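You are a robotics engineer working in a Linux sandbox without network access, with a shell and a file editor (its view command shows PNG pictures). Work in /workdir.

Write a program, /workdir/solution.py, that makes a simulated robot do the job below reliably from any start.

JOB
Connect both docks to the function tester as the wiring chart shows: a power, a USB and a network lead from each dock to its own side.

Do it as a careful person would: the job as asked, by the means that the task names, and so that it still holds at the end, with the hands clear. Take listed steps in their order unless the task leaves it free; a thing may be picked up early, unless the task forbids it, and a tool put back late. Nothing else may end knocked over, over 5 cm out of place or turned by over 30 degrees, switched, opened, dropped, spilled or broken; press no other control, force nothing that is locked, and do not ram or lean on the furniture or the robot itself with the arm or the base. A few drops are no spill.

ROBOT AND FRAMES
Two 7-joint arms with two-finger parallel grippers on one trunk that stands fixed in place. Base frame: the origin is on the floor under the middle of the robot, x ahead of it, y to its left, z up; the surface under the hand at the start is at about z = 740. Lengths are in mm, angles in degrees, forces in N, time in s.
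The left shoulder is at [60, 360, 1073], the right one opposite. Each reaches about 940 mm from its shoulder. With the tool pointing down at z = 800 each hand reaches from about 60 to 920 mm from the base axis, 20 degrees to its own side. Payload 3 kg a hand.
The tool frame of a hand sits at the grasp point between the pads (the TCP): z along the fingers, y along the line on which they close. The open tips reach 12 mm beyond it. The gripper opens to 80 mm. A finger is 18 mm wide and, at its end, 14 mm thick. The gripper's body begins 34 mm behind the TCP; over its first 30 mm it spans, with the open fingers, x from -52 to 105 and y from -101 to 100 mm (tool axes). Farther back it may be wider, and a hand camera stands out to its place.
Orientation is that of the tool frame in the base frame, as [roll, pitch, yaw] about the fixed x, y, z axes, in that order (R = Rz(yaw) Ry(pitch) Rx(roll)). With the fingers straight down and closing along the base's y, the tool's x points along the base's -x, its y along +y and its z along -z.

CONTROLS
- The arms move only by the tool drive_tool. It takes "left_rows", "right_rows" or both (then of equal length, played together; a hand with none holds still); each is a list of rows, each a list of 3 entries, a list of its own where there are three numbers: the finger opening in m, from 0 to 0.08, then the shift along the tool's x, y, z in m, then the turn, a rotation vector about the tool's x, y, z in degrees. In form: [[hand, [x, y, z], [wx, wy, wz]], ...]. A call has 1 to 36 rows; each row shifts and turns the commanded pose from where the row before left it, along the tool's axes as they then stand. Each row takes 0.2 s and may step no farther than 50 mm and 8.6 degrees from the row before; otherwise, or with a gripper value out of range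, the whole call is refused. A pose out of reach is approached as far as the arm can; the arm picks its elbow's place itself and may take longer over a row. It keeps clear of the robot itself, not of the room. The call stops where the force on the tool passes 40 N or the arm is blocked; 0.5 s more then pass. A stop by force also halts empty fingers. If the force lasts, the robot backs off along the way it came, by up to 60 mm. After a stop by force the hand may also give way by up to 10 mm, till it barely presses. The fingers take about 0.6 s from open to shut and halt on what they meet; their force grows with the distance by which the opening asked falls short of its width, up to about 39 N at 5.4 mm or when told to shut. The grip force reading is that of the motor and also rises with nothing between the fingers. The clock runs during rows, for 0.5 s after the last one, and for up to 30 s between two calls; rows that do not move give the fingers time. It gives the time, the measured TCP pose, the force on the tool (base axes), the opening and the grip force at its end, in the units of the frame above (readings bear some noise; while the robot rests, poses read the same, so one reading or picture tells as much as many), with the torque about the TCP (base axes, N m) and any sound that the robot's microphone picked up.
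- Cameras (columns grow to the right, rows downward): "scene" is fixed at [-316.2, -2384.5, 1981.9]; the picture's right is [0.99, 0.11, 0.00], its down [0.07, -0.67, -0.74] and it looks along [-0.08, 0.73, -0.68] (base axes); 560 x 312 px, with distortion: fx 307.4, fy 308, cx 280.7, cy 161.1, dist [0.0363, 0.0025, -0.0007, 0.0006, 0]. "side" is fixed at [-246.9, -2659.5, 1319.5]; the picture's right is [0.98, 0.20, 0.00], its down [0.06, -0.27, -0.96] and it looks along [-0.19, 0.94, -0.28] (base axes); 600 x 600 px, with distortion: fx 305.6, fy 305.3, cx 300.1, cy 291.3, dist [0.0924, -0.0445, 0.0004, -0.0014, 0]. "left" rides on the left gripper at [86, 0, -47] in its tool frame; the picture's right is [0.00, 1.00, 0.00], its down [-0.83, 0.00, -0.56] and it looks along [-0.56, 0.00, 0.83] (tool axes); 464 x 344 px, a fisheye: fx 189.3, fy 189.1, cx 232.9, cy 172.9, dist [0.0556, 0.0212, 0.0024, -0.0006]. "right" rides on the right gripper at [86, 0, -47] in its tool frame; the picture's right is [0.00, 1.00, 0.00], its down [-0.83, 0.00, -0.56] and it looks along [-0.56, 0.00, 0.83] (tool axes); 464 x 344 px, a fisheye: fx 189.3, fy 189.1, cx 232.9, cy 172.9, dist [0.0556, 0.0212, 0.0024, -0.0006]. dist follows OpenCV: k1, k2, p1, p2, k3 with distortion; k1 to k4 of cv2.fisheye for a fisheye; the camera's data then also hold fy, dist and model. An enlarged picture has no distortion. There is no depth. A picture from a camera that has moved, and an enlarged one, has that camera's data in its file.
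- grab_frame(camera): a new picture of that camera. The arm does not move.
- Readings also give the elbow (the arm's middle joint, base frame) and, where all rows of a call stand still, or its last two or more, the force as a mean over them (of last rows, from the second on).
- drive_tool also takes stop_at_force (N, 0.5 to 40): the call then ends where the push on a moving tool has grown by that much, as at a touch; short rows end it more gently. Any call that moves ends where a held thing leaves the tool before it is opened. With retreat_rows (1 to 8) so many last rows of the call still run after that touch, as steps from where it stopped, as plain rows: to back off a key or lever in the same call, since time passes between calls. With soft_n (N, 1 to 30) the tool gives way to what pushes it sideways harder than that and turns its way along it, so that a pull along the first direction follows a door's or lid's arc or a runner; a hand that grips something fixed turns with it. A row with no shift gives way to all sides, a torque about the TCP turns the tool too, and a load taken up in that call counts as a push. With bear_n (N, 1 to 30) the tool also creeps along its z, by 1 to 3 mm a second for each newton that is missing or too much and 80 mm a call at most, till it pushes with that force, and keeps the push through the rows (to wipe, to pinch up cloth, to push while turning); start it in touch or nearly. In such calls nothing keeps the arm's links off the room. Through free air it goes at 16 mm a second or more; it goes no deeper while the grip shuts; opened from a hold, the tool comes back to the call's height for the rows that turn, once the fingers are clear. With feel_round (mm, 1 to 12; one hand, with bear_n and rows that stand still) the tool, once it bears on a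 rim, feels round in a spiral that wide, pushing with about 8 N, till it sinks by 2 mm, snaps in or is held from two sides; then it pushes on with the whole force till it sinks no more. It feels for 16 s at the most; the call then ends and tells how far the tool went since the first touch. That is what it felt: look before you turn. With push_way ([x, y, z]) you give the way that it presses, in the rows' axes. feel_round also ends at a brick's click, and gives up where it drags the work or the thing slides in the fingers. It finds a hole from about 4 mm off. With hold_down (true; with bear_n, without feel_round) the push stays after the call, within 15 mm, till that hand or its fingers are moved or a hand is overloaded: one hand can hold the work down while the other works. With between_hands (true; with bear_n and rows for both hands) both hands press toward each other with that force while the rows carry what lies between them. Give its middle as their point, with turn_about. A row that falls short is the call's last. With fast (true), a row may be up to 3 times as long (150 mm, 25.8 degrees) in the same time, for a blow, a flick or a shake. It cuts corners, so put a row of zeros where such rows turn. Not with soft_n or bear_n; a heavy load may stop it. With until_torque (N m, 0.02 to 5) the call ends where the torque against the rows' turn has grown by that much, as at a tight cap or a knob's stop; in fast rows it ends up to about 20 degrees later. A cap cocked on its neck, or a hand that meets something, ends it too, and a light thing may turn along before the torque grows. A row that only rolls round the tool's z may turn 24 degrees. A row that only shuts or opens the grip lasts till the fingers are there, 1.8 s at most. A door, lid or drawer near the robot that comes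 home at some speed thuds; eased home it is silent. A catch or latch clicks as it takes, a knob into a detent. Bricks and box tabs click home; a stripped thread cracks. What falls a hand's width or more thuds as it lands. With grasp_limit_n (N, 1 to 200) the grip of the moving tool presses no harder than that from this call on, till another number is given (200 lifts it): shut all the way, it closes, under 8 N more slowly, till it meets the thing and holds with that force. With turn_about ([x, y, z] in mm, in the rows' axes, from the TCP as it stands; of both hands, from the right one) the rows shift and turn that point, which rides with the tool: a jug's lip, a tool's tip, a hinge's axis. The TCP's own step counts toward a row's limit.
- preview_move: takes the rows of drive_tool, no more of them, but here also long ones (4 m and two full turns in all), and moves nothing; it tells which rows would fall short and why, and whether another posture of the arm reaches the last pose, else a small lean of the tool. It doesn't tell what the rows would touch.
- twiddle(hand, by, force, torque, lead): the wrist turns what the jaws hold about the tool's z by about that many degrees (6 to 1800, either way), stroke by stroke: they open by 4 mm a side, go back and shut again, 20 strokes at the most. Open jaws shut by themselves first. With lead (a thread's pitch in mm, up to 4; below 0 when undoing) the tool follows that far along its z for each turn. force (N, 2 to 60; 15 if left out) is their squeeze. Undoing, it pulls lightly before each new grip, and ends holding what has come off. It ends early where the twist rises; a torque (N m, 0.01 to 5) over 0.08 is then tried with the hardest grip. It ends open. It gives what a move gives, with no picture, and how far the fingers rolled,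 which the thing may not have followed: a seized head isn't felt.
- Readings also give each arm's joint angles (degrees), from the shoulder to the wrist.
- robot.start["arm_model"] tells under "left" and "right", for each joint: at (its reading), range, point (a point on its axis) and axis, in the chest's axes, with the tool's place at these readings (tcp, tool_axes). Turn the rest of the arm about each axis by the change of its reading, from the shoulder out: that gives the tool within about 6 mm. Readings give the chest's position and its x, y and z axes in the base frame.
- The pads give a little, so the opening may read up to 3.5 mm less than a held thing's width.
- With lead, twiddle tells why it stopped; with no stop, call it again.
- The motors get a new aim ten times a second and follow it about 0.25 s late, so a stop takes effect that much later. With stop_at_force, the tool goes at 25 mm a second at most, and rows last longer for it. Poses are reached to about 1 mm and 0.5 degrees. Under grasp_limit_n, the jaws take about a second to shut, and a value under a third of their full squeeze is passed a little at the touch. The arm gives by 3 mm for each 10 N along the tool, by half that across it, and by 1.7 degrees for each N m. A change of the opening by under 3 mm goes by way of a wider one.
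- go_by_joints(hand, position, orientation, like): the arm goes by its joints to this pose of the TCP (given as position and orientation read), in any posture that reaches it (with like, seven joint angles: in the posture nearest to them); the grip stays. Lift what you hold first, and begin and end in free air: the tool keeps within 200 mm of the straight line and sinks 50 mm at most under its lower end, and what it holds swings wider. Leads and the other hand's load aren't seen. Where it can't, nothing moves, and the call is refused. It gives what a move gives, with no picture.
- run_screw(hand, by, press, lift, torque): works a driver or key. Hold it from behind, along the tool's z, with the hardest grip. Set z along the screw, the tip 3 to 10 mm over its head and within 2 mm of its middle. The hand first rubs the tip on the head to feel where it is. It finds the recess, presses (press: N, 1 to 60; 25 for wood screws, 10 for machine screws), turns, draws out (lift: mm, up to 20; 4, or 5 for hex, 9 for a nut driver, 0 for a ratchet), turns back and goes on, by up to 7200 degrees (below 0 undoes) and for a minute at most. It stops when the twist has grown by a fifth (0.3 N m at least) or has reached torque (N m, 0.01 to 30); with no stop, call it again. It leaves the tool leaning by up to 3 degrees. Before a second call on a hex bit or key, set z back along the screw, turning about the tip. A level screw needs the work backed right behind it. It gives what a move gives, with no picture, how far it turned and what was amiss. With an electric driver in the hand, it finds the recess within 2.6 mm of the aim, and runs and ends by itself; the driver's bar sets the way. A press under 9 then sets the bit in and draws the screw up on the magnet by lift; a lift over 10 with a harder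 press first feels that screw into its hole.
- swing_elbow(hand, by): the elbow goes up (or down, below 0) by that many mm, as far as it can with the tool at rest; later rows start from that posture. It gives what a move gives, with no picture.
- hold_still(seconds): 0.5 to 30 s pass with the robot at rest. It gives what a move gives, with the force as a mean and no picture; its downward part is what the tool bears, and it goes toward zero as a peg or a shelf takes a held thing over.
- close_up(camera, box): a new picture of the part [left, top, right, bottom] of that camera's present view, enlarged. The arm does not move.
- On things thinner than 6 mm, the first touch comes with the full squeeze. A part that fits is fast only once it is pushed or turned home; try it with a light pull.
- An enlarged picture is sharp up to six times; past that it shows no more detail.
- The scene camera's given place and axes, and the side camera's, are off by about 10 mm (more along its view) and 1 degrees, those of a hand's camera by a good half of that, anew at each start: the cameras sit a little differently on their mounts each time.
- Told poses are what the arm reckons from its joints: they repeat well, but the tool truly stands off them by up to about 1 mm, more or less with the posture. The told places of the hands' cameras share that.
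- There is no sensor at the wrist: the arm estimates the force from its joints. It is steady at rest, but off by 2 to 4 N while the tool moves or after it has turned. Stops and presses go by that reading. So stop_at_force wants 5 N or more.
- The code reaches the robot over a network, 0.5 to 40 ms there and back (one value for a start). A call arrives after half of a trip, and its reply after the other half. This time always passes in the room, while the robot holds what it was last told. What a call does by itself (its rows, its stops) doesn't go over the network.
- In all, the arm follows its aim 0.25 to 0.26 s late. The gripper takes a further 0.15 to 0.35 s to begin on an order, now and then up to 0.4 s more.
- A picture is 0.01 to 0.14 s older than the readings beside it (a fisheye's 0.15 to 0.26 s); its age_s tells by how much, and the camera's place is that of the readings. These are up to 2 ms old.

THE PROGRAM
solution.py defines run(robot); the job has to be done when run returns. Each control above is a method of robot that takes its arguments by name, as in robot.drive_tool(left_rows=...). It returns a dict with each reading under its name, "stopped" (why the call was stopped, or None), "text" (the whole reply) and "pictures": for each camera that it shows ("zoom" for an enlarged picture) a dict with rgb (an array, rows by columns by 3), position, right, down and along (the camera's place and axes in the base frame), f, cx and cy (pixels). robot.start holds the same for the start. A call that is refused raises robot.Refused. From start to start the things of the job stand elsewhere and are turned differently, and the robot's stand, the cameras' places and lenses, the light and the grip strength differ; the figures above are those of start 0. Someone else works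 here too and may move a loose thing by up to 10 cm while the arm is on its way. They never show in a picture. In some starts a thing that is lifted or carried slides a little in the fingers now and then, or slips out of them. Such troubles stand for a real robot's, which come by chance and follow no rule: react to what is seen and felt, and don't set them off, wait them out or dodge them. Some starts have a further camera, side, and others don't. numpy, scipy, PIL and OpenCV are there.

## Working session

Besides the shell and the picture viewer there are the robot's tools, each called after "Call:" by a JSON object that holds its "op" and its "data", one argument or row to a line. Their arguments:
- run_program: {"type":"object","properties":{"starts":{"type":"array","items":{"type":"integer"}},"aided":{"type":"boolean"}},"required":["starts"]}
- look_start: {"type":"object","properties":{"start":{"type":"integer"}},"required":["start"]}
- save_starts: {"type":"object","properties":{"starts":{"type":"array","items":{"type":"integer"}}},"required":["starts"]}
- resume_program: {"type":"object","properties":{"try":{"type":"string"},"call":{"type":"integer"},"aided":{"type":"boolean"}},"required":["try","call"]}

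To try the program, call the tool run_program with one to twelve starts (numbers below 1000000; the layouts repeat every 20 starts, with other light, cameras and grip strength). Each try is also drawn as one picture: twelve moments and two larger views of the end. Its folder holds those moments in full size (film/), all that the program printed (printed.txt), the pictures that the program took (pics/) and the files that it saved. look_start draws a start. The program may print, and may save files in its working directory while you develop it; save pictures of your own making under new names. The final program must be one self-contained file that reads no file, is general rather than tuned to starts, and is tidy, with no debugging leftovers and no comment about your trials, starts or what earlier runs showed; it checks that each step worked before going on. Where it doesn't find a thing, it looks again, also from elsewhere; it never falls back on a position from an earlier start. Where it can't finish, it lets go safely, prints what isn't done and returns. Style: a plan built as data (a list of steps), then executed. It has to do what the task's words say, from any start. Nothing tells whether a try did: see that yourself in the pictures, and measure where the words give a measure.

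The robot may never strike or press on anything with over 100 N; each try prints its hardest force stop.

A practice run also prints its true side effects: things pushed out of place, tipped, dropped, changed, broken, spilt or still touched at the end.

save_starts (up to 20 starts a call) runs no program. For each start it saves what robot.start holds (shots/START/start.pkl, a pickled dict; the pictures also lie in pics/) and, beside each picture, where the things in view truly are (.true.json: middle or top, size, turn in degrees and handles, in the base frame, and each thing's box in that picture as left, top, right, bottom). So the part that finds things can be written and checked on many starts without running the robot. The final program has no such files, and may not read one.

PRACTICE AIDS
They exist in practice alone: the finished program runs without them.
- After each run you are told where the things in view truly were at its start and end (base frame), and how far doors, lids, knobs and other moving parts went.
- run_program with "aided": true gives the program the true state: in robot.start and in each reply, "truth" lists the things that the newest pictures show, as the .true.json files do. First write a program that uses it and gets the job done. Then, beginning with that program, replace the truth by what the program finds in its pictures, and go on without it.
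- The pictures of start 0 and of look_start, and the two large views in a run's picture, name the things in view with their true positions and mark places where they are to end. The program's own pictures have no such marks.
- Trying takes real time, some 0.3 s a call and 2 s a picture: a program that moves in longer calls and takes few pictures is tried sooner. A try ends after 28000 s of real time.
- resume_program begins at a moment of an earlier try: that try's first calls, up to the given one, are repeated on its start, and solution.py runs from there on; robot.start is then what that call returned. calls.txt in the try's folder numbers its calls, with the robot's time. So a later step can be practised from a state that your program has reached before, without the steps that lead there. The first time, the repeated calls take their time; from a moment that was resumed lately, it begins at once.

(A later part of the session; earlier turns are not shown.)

```bash
cd /workdir && cat src/p2.py src/p3.py
```

```text
# ---------------------------------------------------------------- pictures

class View:
    """A picture with its camera; mount is the measured shift and turn of the camera on its bracket."""

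    def __init__(self, picture, mount):
        self.picture = picture
        self.rgb = picture["rgb"].astype(np.float32)
        self.remount(mount)

    def remount(self, mount):
        axes = np.stack([self.picture[name] for name in ("right", "down", "along")], 1)
        self.origin = self.picture["position"] + axes @ mount[:3]
        self.axes = axes @ cv2.Rodrigues(np.radians(mount[3:]))[0]

    def project(self, points):
        seen, lens = (np.asarray(points, float) - self.origin) @ self.axes, self.picture
        if lens.get("model") == "fisheye":
            radius = np.hypot(seen[..., 0], seen[..., 1]) + 1e-9
            angle = np.arctan2(radius, seen[..., 2])
            bent = angle * (1 + sum(k * angle ** (2 * n + 2) for n, k in enumerate(lens["dist"])))
            scale = np.where(angle < 1.15, bent, 9.0) / radius
        else:
            scale = 1 / np.maximum(seen[..., 2], 1e-3)
        return np.stack([lens["cx"] + lens["f"] * seen[..., 0] * scale,
                         lens["cy"] + lens.get("fy", lens["f"]) * seen[..., 1] * scale], -1)

    def sample(self, points, image=None):
        """The picture's values at a two-dimensional array of points; NaN outside of it."""
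        pixels = np.clip(self.project(points), -9, 9999).astype(np.float32)
        return cv2.remap(self.rgb if image is None else image, pixels[..., 0], pixels[..., 1],
                         cv2.INTER_LINEAR, borderValue=(np.nan,) * 3)

    def pixel_size(self, point):
        return np.linalg.norm(point - self.origin) / self.picture["f"]


def locate_panel(view):
    """A rough place of the panel, from the pattern of its red and yellow socket labels."""
    red, green, blue = np.moveaxis(cv2.GaussianBlur(view.rgb, (0, 0), 1.0), -1, 0)
    total = red + green + blue + 30
    labels = {"power": np.clip((red - np.maximum(green, blue)) / total, 0, 0.2),
              "network": np.clip((np.minimum(red, green) - blue) / total, 0, 0.2)}
    x, y = np.meshgrid(np.arange(450, 880, 3.0), np.arange(-250, 250, 3.0))
    grid = np.stack([x, y, np.full_like(x, BENCH_Z + SOCKET_HEIGHT)], -1)
    best, panel = 1.8, None
    for yaw in range(-12, 13):
        score = sum(np.nan_to_num(view.sample(grid + heading(yaw + 90) * (side * offset + rim), tint))
                    for name, tint in labels.items() for offset in KINDS[name].sockets
                    for side in (1, -1) for rim in (-8, 8))
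        if score.max() > best:
            best, panel = score.max(), Panel(*grid.reshape(-1, 3)[score.argmax()], yaw)
    if panel is None:
        raise Trouble("the sockets are not in view")
    return panel


def locate_hole(view, panel, offset, kind, reach):
    """The middle of an empty socket within reach of where the panel puts it, or None."""
    cell = 0.25

    def grid(margin):
        return np.meshgrid(np.arange(-11.5 - margin, 11.51 + margin, cell), np.arange(-10 - margin, 10.01 + margin, cell))

    y, z = grid(0)
    wide, high = kind.hole
    outside = np.hypot(y, z) - wide if wide == high else np.maximum(abs(y) - wide, abs(z) - high)
    pattern = np.clip(0.5 + outside / 0.8, 0, 1).astype(np.float32)
    y, z = grid(reach)
    patch = view.sample(panel.point(0.0, offset + y, z))[..., 0]
    if np.isnan(patch).mean() > 0.3:
        return None
    score = cv2.matchTemplate(np.nan_to_num(patch, nan=float(np.nanmean(patch))), pattern, cv2.TM_CCOEFF_NORMED)
    row, column = np.unravel_index(score.argmax(), score.shape)
    if score.max() < 0.75 or not (0 < row < len(score) - 1 and 0 < column < len(score) - 1):
        return None

    def peak(index, before, at, after):
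        return (index + 0.5 * (before - after) / (before - 2 * at + after)) * cell - reach

    return panel.point(0.0, offset + peak(column, *score[row, column - 1:column + 2]),
                       peak(row, *score[row - 1:row + 2, column]))


def calibrate(views, panel, side):
    """Fits the camera's mount and the panel's place to the sockets of one side, seen from many ways."""
    sockets = [(side * offset, kind) for kind in KINDS.values() for offset in kind.sockets]
    fit = np.concatenate([np.zeros(6), panel.origin, [panel.yaw]])

    def apply(values):
        for view in views:
            view.remount(values[:6])
        return Panel(*values[6:])

    for reach in (11, 4, 2):
        panel = apply(fit)
        holes = [(view, offset, locate_hole(view, panel, offset, kind, reach))
                 for view in views for offset, kind in sockets]
        seen = [(view, offset, view.project(hole)) for view, offset, hole in holes if hole is not None]
        if len(seen) < 3 * len(sockets):
            raise Trouble("too few sockets were seen")

        def misfit(values):
            trial = apply(values)
            errors = [(view.project(trial.point(0.0, offset)) - pixel) * view.pixel_size(trial.origin)
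                      for view, offset, pixel in seen]
            return np.concatenate(errors + [values[:3] / 50, values[3:6] / 5])

        result = least_squares(misfit, fit, loss="soft_l1", f_scale=0.3)
        fit = result.x
    note("calibrated", len(seen), fit, round(np.std(result.fun[:-6]), 2))
    if np.median(abs(result.fun)) > 0.5:
        raise Trouble("the sockets do not fit the panel's layout")
    return fit[:6], Panel(*fit[6:])


# ---------------------------------------------------------------- leads and plugs in pictures

def mat_brightness(rgb):
    pixels = rgb.reshape(-1, 3)
    greens = pixels[pixels[:, 0] < 0.8 * pixels[:, 1], 1]
    if len(greens) < 200:
        raise Trouble("the mat is not in view")
    return np.median(greens)


def tints(rgb, sheen):
    """How surely each pixel has each lead's colour; rgb and sheen are in units of the mat's brightness."""
    red, green, blue = np.moveaxis(rgb, -1, 0)
    signs = {"power": (red - 1.5 * green + 0.5 * blue - 0.25) / 0.3,
             "network": (green - blue - 0.35) / 0.4,
             "USB": (np.minimum(red, blue) - 0.6 * sheen - 0.95) / 0.4}
    return {name: np.clip(0.5 + np.nan_to_num(sign, nan=-1.0), 0, 1).astype(np.float32)
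            for name, sign in signs.items()}


def patch(middle, yaw, along, across):
    """A level grid of points round a middle, turned by yaw."""
    along, across = np.meshgrid(along, across)
    return middle + np.stack([along, across, 0 * along], -1) @ turn("z", yaw).T


class Chart:
    """The mat as one picture shows it, redrawn from straight above with one cell to the mm."""

    def __init__(self, panel, view, middle, reach):
        self.panel, self.view = panel, view
        x, y, _ = panel.local(middle)
        self.x, self.y = np.meshgrid(x + np.arange(-reach, reach), y + np.arange(-reach, reach), indexing="ij")
        self.points = panel.point(self.x, self.y, 7 - SOCKET_HEIGHT)
        rgb = view.sample(self.points)
        self.seen = on_mat(self.x, self.y) & ~np.isnan(rgb[..., 0])
        self.brightness = mat_brightness(rgb[self.seen])
        rgb = rgb / self.brightness
        self.sheen = cv2.medianBlur(np.where(self.seen, 80 * rgb[..., 0], 45).clip(0, 255).astype(np.uint8), 61) / 80
        self.tints = {name: tint * self.seen for name, tint in tints(rgb, self.sheen).items()}

    def at(self, layer, points):
        """A layer's values under a two-dimensional array of points."""
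        cells = (self.panel.local(points)[..., :2] - (self.x[0, 0], self.y[0, 0])).astype(np.float32)
        return cv2.remap(np.asarray(layer, np.float32), cells[..., 1], cells[..., 0], cv2.INTER_LINEAR)

    def covered_by(self, plug, margin):
        """The cells under a plug's body and nose."""
        along, across, _ = np.moveaxis((self.points - plug.middle) @ turn("z", plug.yaw), -1, 0)
        length, width, _ = np.array(plug.kind.body) / 2 + margin
        return (along > -length) & (along < length + plug.kind.nose[0]) & (abs(across) < width)

    def plugs(self, kind, seated):
        """The loose plugs of one kind, best first; seated gives the middles of those in sockets."""
        tint = self.tints[kind.name]
        spots = self.points[cv2.blur(tint, (7, 7)) > 0.75][:30000]
        for middle in seated:
            ray = middle - self.view.origin
            shadow = middle + ray * (self.points[0, 0, 2] - middle[2]) / ray[2]
            spots = spots[np.linalg.norm(spots - shadow, axis=1) > 24]
        if not len(spots):
            return []
        spots[:, 2] = self.panel.mat_z + kind.body[2] / 2
        length, width, _ = np.array(kind.body) / 2
        grid = patch(np.zeros(3), 0, np.arange(-36, 36.1, 1.5), np.arange(-15, 15.1, 1.5))
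        along, side = grid[..., 0], abs(grid[..., 1])
        parts = ((1.0, (abs(along) < length - 1) & (side < width - 1)),
                 (0.4, (along < -length) & (side < 1)),
                 (-0.4, (abs(along) < length) & (side > width + 2) & (side < width + 6)),
                 (-0.3, (along < -length - 2) & (along > -length - 12) & (side > 5) & (side < width + 4)),
                 (-0.2, (along > length + 2) & (along < length + 8) & (side < width)),
                 (-0.3, (along > length + kind.nose[0] + 2) & (side < 5)))
        weights = sum(weight * part / part.sum() for weight, part in parts)
        grid, weights, yaws = grid[weights != 0], weights[weights != 0], np.arange(-180.0, 180.0, 6.0)
        scores = np.array([self.at(tint, spots[:, None] + grid @ turn("z", yaw).T) @ weights for yaw in yaws])
        found = []
        while scores.max() > 0.8:
            which, spot = np.unravel_index(scores.argmax(), scores.shape)
            found.append(Plug(kind, spots[spot], yaws[which], scores.max()))
            offsets = abs((spots - spots[spot]) @ turn("z", yaws[which]))
            scores[:, (offsets[:, 0] < 28) & (offsets[:, 1] < 11)] = 0
        return found

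    def trace(self, plug):
        """Points of a plug's cable, 5 mm apart, each with the direction back toward the plug."""
        point, yaw, course = plug.middle - (plug.kind.body[0] / 2 + 9) * heading(plug.yaw), plug.yaw, []
        bends = np.arange(-24, 25, 4)
        for _ in range(24):
            ways = np.array([heading(yaw + bend) for bend in bends])
            ahead = self.at(self.tints[plug.kind.name], point - ways[:, None] * np.arange(2, 15)[:, None]).mean(1)
            if ahead.max() < 0.3:
                break
            yaw += np.average(bends, weights=ahead > 0.9 * ahead.max())
            point = point - 5 * heading(yaw)
            course.append((point, yaw))
        return course


def outside(view, points, pixels):
    """How far the pixels lie outside the outline of a convex solid, in mm at the solid."""
    image = view.project(points)
    hull = image[cv2.convexHull(image.astype(np.float32), returnPoints=False)[:, 0]]
    edges = np.roll(hull, -1, axis=0) - hull
    normals = edges[:, ::-1] * (1, -1) / (np.linalg.norm(edges, axis=1, keepdims=True) + 1e-9)
    return (pixels @ normals.T - (hull * normals).sum(1)).max(-1) * view.pixel_size(points.mean(0))


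def fit_plug(chart, plug):
    """Fits the outline of a lying plug to the picture behind a chart."""
    kind, view, rounding = plug.kind, chart.view, 1.5
    length, width, height = kind.body
    body = corners((rounding - length / 2, length / 2 - rounding), width - 2 * rounding, height - 2 * rounding)
    boot = np.vstack([corners([-length / 2], 3.4, 3.4), corners([-length / 2 - 9], 1.6, 1.6)])
    nose = corners((length / 2 + 2, length / 2 + kind.nose[0]), *kind.nose[1:])
    cable = corners((-length / 2 - 10, -length / 2 - 25), 5, 5)
    grid = patch(plug.middle, plug.yaw, np.arange(-28, 28, 0.4), np.arange(-22, 22, 0.4))
    colours = tints(view.sample(grid) / chart.brightness, chart.at(chart.sheen, grid))
    pixels, tint = view.project(grid).reshape(-1, 2), colours.pop(kind.name).ravel()
    hidden = sum(colours.values()).ravel() > 0.3

    def distance(values, solid, pixels):
        return outside(view, plug.middle + (*values[:2], 0) + solid @ turn("z", plug.yaw + values[2]).T, pixels)

    values = np.zeros(4)
    for softness in (2.0, 0.6):
        used = ((abs(distance(values, body, pixels) - rounding) < 1 + 2.5 * softness) & ~hidden
                & (distance(values, nose, pixels) > 0) & (distance(values, cable, pixels) > 0))

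        def misfit(values):
            gap = np.minimum(distance(values, body, pixels[used]), distance(values, boot, pixels[used]))
            drawn = 0.5 + 0.5 * np.tanh((rounding + values[3] - gap) / softness)
            return np.concatenate([drawn - tint[used], values * (0.2, 0.2, 0.1, 5)])

        result = least_squares(misfit, values, loss="soft_l1", f_scale=0.5, max_nfev=25)
        values = result.x
    return Plug(kind, plug.middle + (*values[:2], 0), plug.yaw + values[2], np.mean(abs(result.fun) < 0.5))


def held_frame(pose):
    """The axes that a level plug has in the fingers."""
    return pose.rotation @ tool_axes(0, TILT).T


def measure_held(shots, kind, height):
    """The height of a held plug's tip above the TCP and its pitch, or None where its edges are not seen.

    The shots have different backgrounds, so only the plug's own edges are the same in all of them.
    """
    length, width, thickness = kind.body
    offsets = np.arange(-7, 7, 0.05)

    def edge(along, across, z):
        y, z = np.meshgrid(across, z + offsets)
        points = np.stack([np.full_like(y, HOLD_BACK + along), y, z], -1)
        profiles = []
        for view, pose in shots:
            rgb = cv2.GaussianBlur(view.sample(pose.position + points @ held_frame(pose).T), (0, 0), 1.5)
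            ahead, behind = np.roll(rgb, -2, axis=0), np.roll(rgb, 2, axis=0)
            contrast = (ahead - behind) / (ahead + behind + 40).mean(-1, keepdims=True)
            profiles.append(np.nan_to_num(np.linalg.norm(contrast.mean(1), axis=-1)) * (abs(offsets) < 6.8))
        return np.minimum(np.median(profiles, axis=0), 4 * np.min(profiles, axis=0))

    front = edge(length / 2 - 1.3, np.arange(2.5 - width / 2, width / 2 - 2.5, 0.1), height + thickness / 2)
    if front.max() < 0.08:
        return None
    lift = offsets[front.argmax()]
    rear = np.minimum(*(edge(1 - length / 2, side * np.arange(3.2, width / 2 - 1.2, 0.1), height + lift - thickness / 2)
                        for side in (1, -1)))
    weighted = rear / (1 + (offsets / 3) ** 2)
    slope = -offsets[weighted.argmax()] / (length - 2.3) if rear[weighted.argmax()] > 0.05 else 0.0
    note("  held: lift %.1f (%.2f) pitch %.1f (%.2f)" % (lift, front.max(), np.degrees(slope), rear[weighted.argmax()]))
    return height + lift + slope * (1.3 + kind.nose[0]), np.degrees(np.arctan(slope))


def seating_gap(view, panel, kind, offset):
    """How far a plug stands out from its seat, seen from above; None where no plug shows there."""
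    length, width, _ = kind.body
    x, y = np.meshgrid(np.arange(-60, -4, 0.25), np.arange(-width / 2 + 1, width / 2 - 0.9, 0.25))
    level = mat_brightness(view.rgb)
    colours = tints(view.sample(panel.point(x, offset + y)) / level, 0.6)
    tint = colours.pop(kind.name)
    signs = np.where(sum(colours.values()) > 0.3, 0.0, 2 * tint - 1)
    gaps = np.arange(-2, 12, 0.25)
    scores = [(signs * np.where(x > -length - gap, 1, -1.0 * (abs(y) > 4.2)))[x > -length - 14].sum() for gap in gaps]
    gap = gaps[np.argmax(scores)]
    return gap if signs[(x > -length - gap) & (x < -4 - gap)].mean() > 0.4 else None
```

```bash
cd /workdir && cat src/p4.py
```

```text
# ---------------------------------------------------------------- the job

# Views of the sockets for calibration: y aimed at, half width shown, distance, yaw, elevation, tilt, roll.
SURVEY_VIEWS = ((140, 135, 260, 0, 38, 15, 0), (140, 135, 220, 25, 35, 15, 0), (140, 135, 220, -25, 35, 15, 0),
                (140, 135, 220, 0, 35, 15, 20), (140, 135, 220, 0, 35, 15, -20), (140, 135, 210, 0, 50, -10, 0),
                (70, 55, 170, 0, 28, 20, 0), (220, 55, 170, 0, 28, 20, 0))

# Places of the camera over an arm's own half of the mat (x, y, height); the first two cover most of it.
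LOOKOUTS = ((-190, 60, 290), (-190, 280, 290), (-40, 340, 290), (-130, 170, 250), (-130, -60, 290), (-200, 380, 250))


def pair_misfit(first, second):
    """How unlike two plugs lie to the two ends of a lead that is laid out in a U."""
    along, across, _ = (second.middle - first.middle) @ turn("z", first.yaw)
    return abs(along) + abs(abs(across) - 52) + abs(wrapped(first.yaw - second.yaw)) / 2


def distance_to(plug, places):
    return min((np.linalg.norm((plug.middle - place)[:2]) for place in places), default=np.inf)


def merged(plugs):
    """The best sighting of each plug."""
    kept = []
    for plug in sorted(plugs, key=lambda plug: -plug.score):
        if distance_to(plug, [other.middle for other in kept]) > 16:
            kept.append(plug)
    return kept


class Job:
    def __init__(self, robot):
        self.arms = {hand: Arm(robot, hand) for hand in ("left", "right")}
        self.panel = None
        self.seated = {}      # socket's y on the panel -> kind of the plug that snapped into it
        self.sightings = []   # loose plugs seen before any lead was touched
        self.places = {}      # (side, lead's name) -> where its loose plugs were last seen
        self.charts = []      # the newest overviews

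    # ------------------------------------------------------------ moving about

    def boxes(self, but=None):
        return FIXTURES + [((-kind.body[0] - 6, 0), (y - kind.body[1] / 2, y + kind.body[1] / 2),
                            SOCKET_HEIGHT + kind.body[2] / 2) for y, kind in self.seated.items() if y != but]

    def is_clear(self, arm, poses, opening, margin=1.0):
        way = [poses[0]] + [pose for leg in zip(poses, poses[1:]) for pose in waypoints(*leg, 12.0, 6.0)]
        return all(clearance(arm.panel, self.boxes(), pose, opening) > margin for pose in way)

    def fly(self, arm, pose):
        """Takes the hand to a pose, over the devices where the straight way is not clear."""
        panel = arm.panel or self.panel
        floor = (panel.mat_z if panel else BENCH_Z) + 150
        way = [shifted(end, (floor - end.position[2]) * UP) for end in (arm.aim, pose) if end.position[2] < floor - 5]
        arm.travel(*way, pose)

    def park(self, arm, _=None):
        middle = self.panel.origin[1] if self.panel else 0.0
        self.fly(arm, Pose(np.array([400.0, middle + 340 * arm.side, 1220.0]), tool_axes()))

    def let_go(self, arm):
        """Lays down whatever the hand holds and lifts it clear of the leads."""
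        if arm.panel is None:
            return
        if arm.opening == 0:
            if arm.width > 2 and arm.panel.local(arm.pose.position)[0] < -50:
                self.lower(arm, arm.aim.position)
            arm.grip(min(arm.width + 6, 40.0))
        rise = arm.panel.mat_z + 100 - arm.aim.position[2]
        if rise > 0:
            arm.slide(arm.aim.position + rise * UP, stop_at_force=20)

    def lower(self, arm, spot):
        """Lets the fingertips down till they touch, and stays just above that."""
        goal = np.array([*spot[:2], arm.panel.mat_z + TIP])
        if not arm.slide(goal + 12 * UP, step=5, stop_at_force=12):
            arm.slide(goal - 6 * UP, step=1.2, stop_at_force=6)
        arm.slide(np.array([*spot[:2], arm.pose.position[2] + 1]), rest=1)

    # ------------------------------------------------------------ looking

    def survey(self, arm, _=None):
        """Finds the sockets and measures how the arm's camera sits."""
        rough = self.panel or self.search_panel(arm)
        arm.chain.elbow_room = rough.origin[1] + WALL - 125 if arm.side > 0 else 520.0
        views = []
        for y, half, distance, yaw, elevation, tilt, roll in SURVEY_VIEWS:
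            pose = aimed(rough.point(0, arm.side * y), distance, rough.yaw + arm.side * yaw, elevation, tilt, arm.side * roll)
            if arm.reaches(pose):
                arm.travel(pose)
                arm.settle()
                views.append(arm.look_at(rough.point(0, arm.side * y) + corners([0], 2 * half, 40) @ rough.axes.T))
        arm.mount, arm.panel = calibrate(views, rough, arm.side)
        self.panel = arm.panel
        arm.grip(30.0)

    def search_panel(self, arm):
        for x, y, z, tilt in ((420, 60, 960, 18), (460, 150, 980, 15), (400, 0, 1020, 12)):
            arm.travel(Pose(np.array([x, arm.side * y, z], float), tool_axes(0, tilt)))
            arm.settle()
            try:
                return locate_panel(arm.look())
            except Trouble:
                continue
        raise Trouble("the sockets were not found")

    def overviews(self, arm):
        """Yields charts of the mat from one lookout after the other."""
        self.charts = []
        for x, y, height in LOOKOUTS:
            spot = arm.panel.point(x, arm.side * y, height)
            poses = [aimed(spot, 0, arm.panel.yaw, 90, tilt) for tilt in (-8, -16)]
            pose = next((pose for pose in poses if arm.reaches(pose)), None)
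            if pose is not None:
                self.fly(arm, pose)
                arm.settle()
                middle = arm.panel.point(x + 60, arm.side * y, -SOCKET_HEIGHT)
                view = arm.look_at(middle + corners((-150, 150), 300, 0) @ arm.panel.axes.T)
                self.charts.append(Chart(arm.panel, view, middle, 220))
                yield self.charts[-1]

    def loose_plugs(self, chart, kind):
        seated = [chart.panel.point(-other.body[0] / 2, y) for y, other in self.seated.items() if other is kind]
        return chart.plugs(kind, seated)

    def take_stock(self, arm, _=None):
        """Notes where the plugs lie on the arm's half of the mat."""
        for number, chart in enumerate(self.overviews(arm)):
            self.sightings += [plug for kind in KINDS.values() for plug in self.loose_plugs(chart, kind) if plug.score > 1]
            if number == 2:
                break

    def share_out(self, *_):
        """Pairs the plugs into leads and gives each side those nearer to it."""
        for kind in KINDS.values():
            plugs = merged([plug for plug in self.sightings if plug.kind is kind])[:4]
            leads = []
            while len(plugs) > 1 and len(leads) < 2:
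                pair = min(combinations(range(len(plugs)), 2), key=lambda pair: pair_misfit(*(plugs[k] for k in pair)))
                if pair_misfit(*(plugs[k] for k in pair)) > 60:
                    break
                leads.append([plugs[k].middle for k in pair])
                plugs = [plug for k, plug in enumerate(plugs) if k not in pair]
            leads += [[plug.middle] for plug in plugs]
            leads.sort(key=lambda lead: self.panel.local(np.mean(lead, axis=0))[1])
            for side, lead in ((-1, leads[:1]), (1, leads[-1:])):
                mine = len(leads) > 1 or (leads and side * self.panel.local(lead[0][0])[1] > 0)
                self.places[side, kind.name] = lead[0] if mine else []
            note("stock", kind.name, [[self.panel.local(p)[:2].round().tolist() for p in self.places[side, kind.name]] for side in (-1, 1)])

    def find_lead(self, arm, kind, count):
        """The loose plugs of this arm's lead, told from those of the other side's by where these lay."""
        own = self.places.get((arm.side, kind.name), []) + [arm.panel.point(-60, arm.side * y) for y in kind.sockets]
        seen, mine = [], []
        for number, chart in enumerate(self.overviews(arm)):
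            seen = merged(seen + self.loose_plugs(chart, kind))
            mine, unseen = list(seen), []
            for place in self.places.get((-arm.side, kind.name), []):
                near = min(range(len(mine)), key=lambda k: distance_to(mine[k], [place]), default=None)
                if near is not None and distance_to(mine[near], [place]) < 30:
                    mine.pop(near)
                else:
                    unseen.append(place)
            mine = [plug for plug in mine if distance_to(plug, own) < distance_to(plug, unseen)]
            mine.sort(key=lambda plug: distance_to(plug, own) / 300 - min(plug.score, 1.2))
            if number > 0 and sum(plug.score > 1.05 for plug in mine) >= count:
                break
        if not mine:
            raise Trouble("no loose %s plug was found" % kind.name)
        self.places[arm.side, kind.name] = [plug.middle for plug in mine[:count]]
        note("found", [(arm.panel.local(p.middle)[:2].round().tolist(), int(p.yaw), round(float(p.score), 2)) for p in mine], number)
        return mine[:count]

    def examine(self, arm, plug):
        """Takes a close look at a plug from above; returns it with a chart of what lies round it."""
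        poses = [aimed(plug.middle, 225, arm.panel.yaw, elevation, tilt) for elevation, tilt in ((82, -15), (72, -5), (88, -25))]
        pose = next((pose for pose in poses if arm.reaches(pose)), None)
        if pose is None:
            raise Trouble("the %s plug lies out of reach" % plug.kind.name)
        self.fly(arm, pose)
        arm.settle()
        middle = plug.middle - 30 * heading(plug.yaw)
        chart = Chart(arm.panel, arm.look_at(middle + corners((-80, 80), 160, 0)), middle, 110)
        near = [other for other in self.loose_plugs(chart, plug.kind) if distance_to(other, [plug.middle]) < 20]
        if not near:
            raise Trouble("the %s plug is no longer where it was" % plug.kind.name)
        return fit_plug(chart, near[0]), chart

    # ------------------------------------------------------------ picking up

    def best_grasp(self, arm, chart, plug, holds, tilts, shunned):
        """The reachable grasp with the least under the fingers; holds are (cost, spot, yaw, thickness)."""
        own = chart.covered_by(plug, 2.0)
        cables = np.max(list(chart.tints.values()), axis=0) * ~own
        others = [other for kind in KINDS.values() for other in self.loose_plugs(chart, kind)
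                  if other.score > 1 and distance_to(other, [plug.middle]) > 8]
        solids = sum((chart.covered_by(other, 1.0) for other in others), np.zeros(own.shape))
        grasps = []
        for (cost, spot, yaw, thickness), swing, slack in product(holds, (0, 8, -8, 16, -16, 24, -24), (12, 8, 4.5)):
            opening = thickness + slack + 26 * np.sin(np.radians(abs(swing)))

            def share(layer, inner, outer):
                across = np.linspace(inner, outer, 8)
                return chart.at(layer, patch(spot, yaw + swing, np.arange(-9, 14), np.r_[across, -across])).mean()

            under = share(solids + (own if thickness == CABLE else 0), thickness / 2, opening / 2 + 16)
            cost += (abs(swing) / 16 + (12 - slack) / 15 + 60 * under + 6 * share(cables, opening / 2, opening / 2 + 15)
                     + 12 * share(cables, thickness / 2 + 2, opening / 2))
            for tilt in tilts:
                pose = Pose(np.array([*spot[:2], arm.panel.mat_z + TIP]), tool_axes(yaw + swing, tilt))
                again = sum(np.linalg.norm(pose.position - old.pose.position) < 6 and abs(old.opening - opening) < 2
                            for old in shunned)
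                grasps.append(Grasp(cost + abs(tilt - tilts[0]) / 20 + again, pose, opening, thickness))
        for grasp in sorted(grasps, key=lambda grasp: grasp.cost)[:1500]:
            above = shifted(grasp.pose, 55 * UP)
            if (clearance(arm.panel, self.boxes(), grasp.pose, grasp.opening) > 2.5
                    and self.is_clear(arm, [grasp.pose, shifted(above, 80 * UP)], grasp.opening, 2.5)
                    and arm.reaches(grasp.pose, above)):
                return grasp
        return None

    def pick_up(self, arm, grasp):
        arm.grip(grasp.opening)
        self.fly(arm, shifted(grasp.pose, 45 * UP))
        self.lower(arm, grasp.pose.position)
        arm.grip(0.0)
        note("  grasp: cost %.1f open %.0f yaw %.0f z %.1f width %.1f" % (grasp.cost, grasp.opening, tool_yaw(grasp.pose.rotation), arm.pose.position[2] - arm.panel.mat_z - TIP - 1, arm.width))
        if not arm.holds(grasp.thickness):
            raise Trouble("the fingers shut to %.1f mm instead of %.0f mm" % (arm.width, grasp.thickness))

    def carry(self, arm, goal, thickness):
        """Lifts what the hand holds and takes it to a pose, by a way that keeps the hand off the devices."""
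        start, opening = arm.aim, max(thickness, 2.0)
        lifted = shifted(start, max(arm.panel.mat_z + TIP + 55 - start.position[2], 0) * UP)
        for retreat, rise in ((0, 0), (40, 0), (80, 0), (40, 50)):
            between = Pose(lifted.position - retreat * arm.panel.inward + rise * UP, goal.rotation)
            way = [lifted] + [between] * (retreat > 0) + [goal]
            if self.is_clear(arm, way, opening):
                break
        else:
            raise Trouble("there is no clear way to carry the plug")
        if arm.slide(lifted.position, step=5, stop_at_force=10):
            raise Trouble("the lead is caught")
        arm.travel(*way[1:])
        if not arm.holds(thickness):
            raise Trouble("the lead slipped from the fingers")

    def lay_down(self, arm, plug, grasp, socket):
        """Lays a held lead down so that its plug comes to lie in the open; plug is as it lay when grasped."""
        panel, kind = arm.panel, plug.kind
        anchors = [panel.point(-kind.body[0], y) for y, other in self.seated.items() if other is kind and y * arm.side > 0]
        yaw = panel.yaw + np.clip(wrapped(plug.yaw - panel.yaw), -25, 25)
        spin = turn("z", yaw - plug.yaw)
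        clutter = [np.max([tint for name, tint in chart.tints.items() if name != kind.name], axis=0) for chart in self.charts]
        spots = []
        for x, y in product(range(-210, -69, 15), range(-30, 361, 15)):
            spot = panel.point(x, arm.side * y, plug.middle[2] - panel.origin[2])
            around = patch(spot, yaw, np.arange(-30, 31, 2), np.arange(-30, 31, 2))
            litter = max((chart.at(layer, around).mean() for chart, layer in zip(self.charts, clutter)), default=0)
            way = np.linalg.norm(spot - plug.middle)
            if way > 30 and all(np.linalg.norm(spot - anchor) < 240 for anchor in anchors):
                spots.append((30 * litter + way / 100 + abs(arm.side * y - socket) / 300, x, y, spot))
        for *_, spot in sorted(spots):
            later = Pose(np.array([*spot[:2], panel.mat_z + TIP]), tool_axes(yaw, TILT))
            goal = Pose(spot + spin @ (grasp.pose.position - plug.middle), spin @ grasp.pose.rotation)
            above = shifted(goal, 50 * UP)
            if (clearance(panel, self.boxes(), later, 30) > 12 and clearance(panel, self.boxes(), goal, 30) > 5
                    and panel.local(goal.position)[0] > -270
                    and arm.reaches(Pose(later.position - 20 * panel.inward, later.rotation), goal, above)):
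                note("  lay down at", panel.local(spot)[:2].round(), round(yaw))
                self.carry(arm, above, grasp.thickness)
                self.places[arm.side, kind.name].append(spot)
                return self.let_go(arm)
        raise Trouble("there is no open place for the %s plug" % kind.name)

    def draw_out(self, arm, chart, plug, socket, shunned):
        """Moves a plug that cannot be gripped for plugging to where it can, by its body or by its cable."""
        spot, width = plug.middle - HOLD_BACK * heading(plug.yaw), plug.kind.body[1]
        on_body = 2.0 * sum(old.thickness != CABLE for old in shunned)
        holds = [(on_body, spot, plug.yaw, width), (on_body + 1, spot, plug.yaw + 180, width)]
        holds += [(1.5 + number / 8, point, yaw, CABLE) for number, (point, yaw) in enumerate(chart.trace(plug))][1::2]
        grasp = self.best_grasp(arm, chart, plug, holds, (10, 20, 0, -10), shunned)
        if grasp is None:
            raise Trouble("the %s lead cannot be gripped anywhere" % plug.kind.name)
        shunned.append(grasp)
        note("  draw out by", grasp.thickness, "at", np.linalg.norm((grasp.pose.position - plug.middle)[:2]).round())
        self.pick_up(arm, grasp)
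        if arm.panel.local(plug.middle)[0] > -70:
            arm.slide(arm.aim.position - 25 * arm.panel.inward + 12 * UP, step=5, stop_at_force=10)
        self.lay_down(arm, plug, grasp, socket)

    # ------------------------------------------------------------ plugging in

    def home_pose(self, arm, kind, socket, height):
        """Where the hand is when a plug that it holds at this height above the TCP is seated."""
        return Pose(arm.panel.point(-kind.body[0] / 2 - HOLD_BACK, socket, -height), tool_axes(arm.panel.yaw, TILT))

    def line_up(self, arm, kind, socket, height):
        """Brings the held plug before its socket and measures how it sits in the fingers."""
        home, inward, shots = self.home_pose(arm, kind, socket, height), arm.panel.inward, []
        for back, rise in ((45, 27), (24, 14), (15, 0)):
            pose = shifted(home, rise * UP - (kind.nose[0] + back) * inward)
            if not shots:
                self.carry(arm, pose, kind.body[1])
            elif arm.slide(pose.position, step=5, rest=1, stop_at_force=12):
                raise Trouble("the way to the socket is blocked")
            frame = arm.pose.position + (corners((-12, 20), 26, 30) + (height - 2) * UP) @ held_frame(arm.pose).T
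            shots.append((arm.look_at(frame), arm.pose))
        if not arm.holds(kind.body[1]):
            raise Trouble("the plug slipped from the fingers")
        height, pitch = measure_held(shots, kind, height) or (height, 0.0)
        home = self.home_pose(arm, kind, socket, height)
        if abs(pitch) > 10 or clearance(arm.panel, FIXTURES, home, kind.body[1]) < 1:
            raise Trouble("the plug sits askew in the fingers")
        return home

    def push_home(self, arm, home):
        """Pushes the held plug into the socket, feeling for it if need be; tells whether it snapped in."""
        inward, snaps = arm.panel.inward, arm.snaps
        arm.slide(home.position + 4 * inward, step=0.8, rest=1, stop_at_force=12)
        note("  push:", (arm.panel.local(arm.pose.position) - arm.panel.local(home.position)).round(1), arm.snaps > snaps)
        if arm.snaps == snaps:
            arm.bear(inward, 13, feel_round=4)
            note("  feel:", (arm.panel.local(arm.pose.position) - arm.panel.local(home.position)).round(1), arm.snaps > snaps)
        return arm.snaps > snaps

    def release(self, arm, kind):
        """Takes the push off a seated plug, opens and lifts the hand away."""
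        arm.slide(arm.pose.position - 0.3 * arm.panel.inward, rest=1)
        arm.grip(kind.body[1] + 6)
        arm.slide(arm.aim.position + 55 * UP - 12 * arm.panel.inward, step=8)

    def insert(self, arm, kind, socket):
        height = kind.body[2] / 2 - np.clip(arm.pose.position[2] - arm.panel.mat_z, TIP, TIP + 6)
        for _ in range(2):
            home = self.line_up(arm, kind, socket, height)
            before = home.position - (kind.nose[0] + 5) * arm.panel.inward
            arm.slide(before, step=3, rest=1, stop_at_force=10)
            if self.push_home(arm, home):
                self.seated[socket] = kind
                return self.release(arm, kind)
            arm.slide(arm.pose.position - 26 * arm.panel.inward, step=3)
        raise Trouble("the %s plug did not snap in" % kind.name)

    def plug_in(self, arm, kind, sockets, shunned):
        """Plugs one end of a lead in, or moves it to where it can be picked up for that."""
        def outward(plug):
            return arm.side * arm.panel.local(plug.middle)[1]

        plugs = sorted(self.find_lead(arm, kind, len(sockets)), key=outward)
        moves = [(0.0, plugs[0], min(sockets, key=lambda y: abs(abs(y) - outward(plugs[0]))))]
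        if len(plugs) == 2:
            # The first plug goes away from the second, so that the cable does not cross itself.
            moves = sorted([(abs(sockets[0]) - outward(plugs[0]), plugs[0], sockets[0]),
                            (outward(plugs[1]) - abs(sockets[1]), plugs[1], sockets[1])], key=lambda move: move[0])
        for crossing, plug, socket in moves:
            if crossing > 0 and plug is not moves[0][1]:
                break
            plug, chart = self.examine(arm, plug)
            holds = [(abs(back - HOLD_BACK) / 2, plug.middle - back * heading(plug.yaw), plug.yaw, kind.body[1])
                     for back in (HOLD_BACK, HOLD_BACK + 3)]
            grasp = self.best_grasp(arm, chart, plug, holds, (TILT,), shunned)
            note(" plug", arm.panel.local(plug.middle)[:2].round(), round(plug.yaw), "fit %.2f" % plug.score, "->", socket, grasp and round(grasp.cost, 1))
            tries = sum(np.linalg.norm(old.pose.position - plug.middle) < 30 for old in shunned)
            if grasp is not None and grasp.cost < 4 and tries < 2:
                break
            grasp, fallback = None, (chart, plug, socket)
        if grasp is None:
            return self.draw_out(arm, *fallback, shunned)
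        shunned.append(grasp)
        self.pick_up(arm, grasp)
        try:
            self.insert(arm, kind, socket)
        except Trouble:
            if arm.holds(kind.body[1]):
                arm.slide(arm.aim.position - 10 * arm.panel.inward)
                self.lay_down(arm, plug, grasp, socket)
            raise

    def empty_sockets(self, arm, kind):
        return [arm.side * y for y in kind.sockets if arm.side * y not in self.seated]

    def connect(self, arm, kind):
        """Plugs both ends of one lead in."""
        shunned = []
        for _ in range(10):
            sockets = self.empty_sockets(arm, kind)
            if not sockets:
                return
            note("==", arm.hand, kind.name, sockets)
            try:
                self.plug_in(arm, kind, sockets, shunned)
            except Trouble as trouble:
                print("%s %s lead: %s" % (arm.hand, kind.name, trouble))
                self.let_go(arm)
        if self.empty_sockets(arm, kind):
            raise Trouble("the lead is not plugged in")

    def reseat(self, arm, kind, socket, gap):
        """Grips a plug in its socket and pushes it home; tells whether there was one."""
        home = self.home_pose(arm, kind, socket, kind.body[2] / 2 - TIP - 1)
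        hold = shifted(home, -gap * arm.panel.inward)
        arm.grip(kind.body[1] + 7)
        self.fly(arm, shifted(hold, 45 * UP - 10 * arm.panel.inward))
        arm.slide(hold.position, step=3, rest=1, stop_at_force=8)
        arm.grip(0.0)
        there = arm.holds(kind.body[1])
        if there:
            arm.bear(arm.panel.inward, 13)
        self.release(arm, kind)
        return there

    def inspect(self, arm, _=None):
        """Looks at every plug of one side from above, and puts right what has come loose."""
        for _ in range(3):
            faults = []
            for y in (68, 220):
                self.fly(arm, aimed(arm.panel.point(-8, arm.side * y), 215, arm.panel.yaw, 90, -12))
                arm.settle()
                view = arm.look_at(arm.panel.point(-40, arm.side * y) + corners((-50, 40), 110, 0) @ arm.panel.axes.T)
                gaps = {socket: seating_gap(view, arm.panel, kind, socket)
                        for socket, kind in self.seated.items() if abs(socket - arm.side * y) < 40}
                note("inspect", gaps)
                faults += [(socket, gap or 0.0) for socket, gap in gaps.items() if gap is None or gap > 1.3]
            if not faults:
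                return
            for socket, gap in faults:
                kind = self.seated[socket]
                if not self.reseat(arm, kind, socket, gap):
                    del self.seated[socket]
                    self.connect(arm, kind)
        raise Trouble("not every plug is seen to be seated")


def make_plan():
    plan = [Step("park", "right", None), Step("survey", "left", None), Step("take_stock", "left", None),
            Step("park", "left", None), Step("survey", "right", None), Step("take_stock", "right", None),
            Step("share_out", "right", None)]
    for hand in ("right", "left"):
        plan += [Step("connect", hand, lead) for lead in KINDS]
        plan += [Step("inspect", hand, None), Step("park", hand, None)]
    return plan + [Step("inspect", "right", None), Step("park", "right", None)]


def run(robot):
    job, undone = Job(robot), []
    note_job(job)
    for step in make_plan():
        arm = job.arms[step.hand]
        for _ in range(2):
            try:
                getattr(job, step.action)(arm, KINDS.get(step.lead))
                break
            except Trouble as trouble:
                print("%s: %s" % (" ".join(filter(None, step)), trouble))
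                job.let_go(arm)
        else:
            undone.append(step)
    for step in undone:
        print("Not done:", " ".join(filter(None, step)))
    if not undone:
        print("All six leads are plugged in.")
```

```bash
cd /workdir && cat src/dbg.py build.sh last.sh montage.py; ls runs | tail -5
```

```text
import builtins
np.set_printoptions(precision=2, suppress=True, linewidth=200)
LOG = open('log.txt', 'w'); CALLS = [0]
def note(*a): builtins.print(*a, file=LOG, flush=True)
def print(*a): builtins.print(CALLS[0], *a); note('!!', CALLS[0], *a)
def note_job(job):
    robot = job.arms['left'].robot
    def wrap(name):
        f = getattr(robot, name)
        def g(**k):
            CALLS[0] += 1
            r = f(**k)
            if name == 'close_up': note('    pic', CALLS[0])
            return r
        setattr(robot, name, g)
    for name in ('drive_tool', 'go_by_joints', 'hold_still', 'close_up', 'grab_frame'): wrap(name)
def note_reply(arm, r):
    ex = [l[:130] for l in r['text'].split('\n') if not l.startswith(('left_','right_','clock','chest','left joints','right joints','stopped','heard: snap','the left tool went','the right tool went'))]
    st = r['stopped'] or ''
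    if ex or (st and 'as much as was asked' not in st and 'it sank' not in st): note('   *', CALLS[0], arm.hand[0], arm.pose.position, 'F', arm.force, 'w', arm.width, st[:110], ex or '')
cd /workdir/src; cat p0.py p1.py p2.py p3.py p4.py dbg.py > ../solution.py; python3 -m py_compile ../solution.py
D=$(ls -d runs/* | tail -1); echo $D; cat $D/printed.txt; python3 montage.py v/a.png ${1:-4} ${2:-1} $(ls $D/pics/*.png | grep -v 000_)
import sys, cv2, numpy as np
def montage(files, out, cols=2, scale=1.0, labels=None):
    ims=[cv2.imread(f) if isinstance(f,str) else f for f in files]
    ims=[cv2.resize(i,None,fx=scale,fy=scale,interpolation=cv2.INTER_CUBIC) for i in ims]
    h=max(i.shape[0] for i in ims); w=max(i.shape[1] for i in ims)
    rows=(len(ims)+cols-1)//cols
    M=np.zeros((rows*h,cols*w,3),np.uint8)
    for k,i in enumerate(ims):
        M[k//cols*h:k//cols*h+i.shape[0],k%cols*w:k%cols*w+i.shape[1]]=i
        lab = labels[k] if labels else (files[k].split('/')[-1] if isinstance(files[k],str) else str(k))
        cv2.putText(M,lab,(k%cols*w+3,k//cols*h+14),cv2.FONT_HERSHEY_SIMPLEX,0.45,(0,255,255),1)
    cv2.imwrite(out,M)
if __name__=='__main__':
    montage(sys.argv[4:],sys.argv[1],int(sys.argv[2]),float(sys.argv[3]))
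012_start8
012_start9
013_start10
014_start9
015_start3
```

```bash
cd /workdir && sh build.sh
```

```text
(no output)
```

Call:
{"op": "run_program", "data": {
  "starts": [10]
}}

```text
start 10: the program ran to its end; ended at 2289 s after 1561 calls; force stops 0; side effects: none; picture: runs/016_start10/film.png
truly, at the start (base frame, mm): power lead middle [452.0, 39.0, 743.0]; power plug middle [543.0, 89.0, 746.0], turned -76.0 degrees; power plug middle [555.0, 38.0, 746.0], turned -76.0 degrees; usb lead middle [437.0, 257.0, 742.0]; usb plug middle [522.0, 316.0, 744.0], turned -70.0 degrees; usb plug middle [540.0, 267.0, 744.0], turned -70.0 degrees; network lead middle [394.0, 117.0, 743.0]; network plug middle [477.0, 181.0, 747.0], turned -67.0 degrees; network plug middle [498.0, 133.0, 747.0], turned -67.0 degrees; power lead middle [449.0, -142.0, 743.0]; power plug middle [547.0, -108.0, 746.0], turned -85.0 degrees; power plug middle [551.0, -159.0, 746.0], turned -85.0 degrees; usb lead middle [433.0, -35.0, 742.0]; usb plug middle [531.0, -6.0, 744.0], turned -89.0 degrees; usb plug middle [533.0, -58.0, 744.0], turned -89.0 degrees; network lead middle [500.0, -316.0, 743.0]
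truly, at the end (base frame, mm): power lead middle [520.0, 146.0, 759.0]; power plug middle [616.0, 194.0, 776.0], turned -90.0 degrees; power plug middle [616.0, 114.0, 776.0], turned -90.0 degrees; usb lead middle [523.0, 147.0, 763.0]; usb plug middle [616.0, 230.0, 776.0], turned -90.0 degrees; usb plug middle [616.0, 78.0, 776.0], turned -90.0 degrees; network lead middle [570.0, 144.0, 768.0]; network plug middle [619.0, 266.0, 776.0], turned -89.0 degrees; network plug middle [619.0, 42.0, 776.0], turned -90.0 degrees; power lead middle [521.0, -140.0, 756.0]; power plug middle [616.0, -94.0, 776.0], turned -90.0 degrees; power plug middle [616.0, -174.0, 776.0], turned -90.0 degrees; usb lead middle [524.0, -135.0, 760.0]; usb plug middle [616.0, -58.0, 776.0], turned -90.0 degrees; usb plug middle [616.0, -210.0, 776.0], turned -90.0 degrees; network lead middle [536.0, -134.0, 766.0]
441 inspect right: not every plug is seen to be seated
562 inspect right: not every plug is seen to be seated
780 left network lead: the network plug did not snap in
849 left network lead: the plug slipped from the fingers
880 left network lead: the fingers shut to 13.3 mm instead of 15 mm
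906 left network lead: the fingers shut to 13.3 mm instead of 15 mm
1006 left network lead: the plug sits askew in the fingers
1100 left USB lead: the lead is caught
1217 inspect left: not every plug is seen to be seated
1308 inspect left: not every plug is seen to be seated
1434 inspect right: not every plug is seen to be seated
1555 inspect right: not every plug is seen to be seated
1561 Not done: inspect right
1561 Not done: inspect left
1561 Not done: inspect right
```

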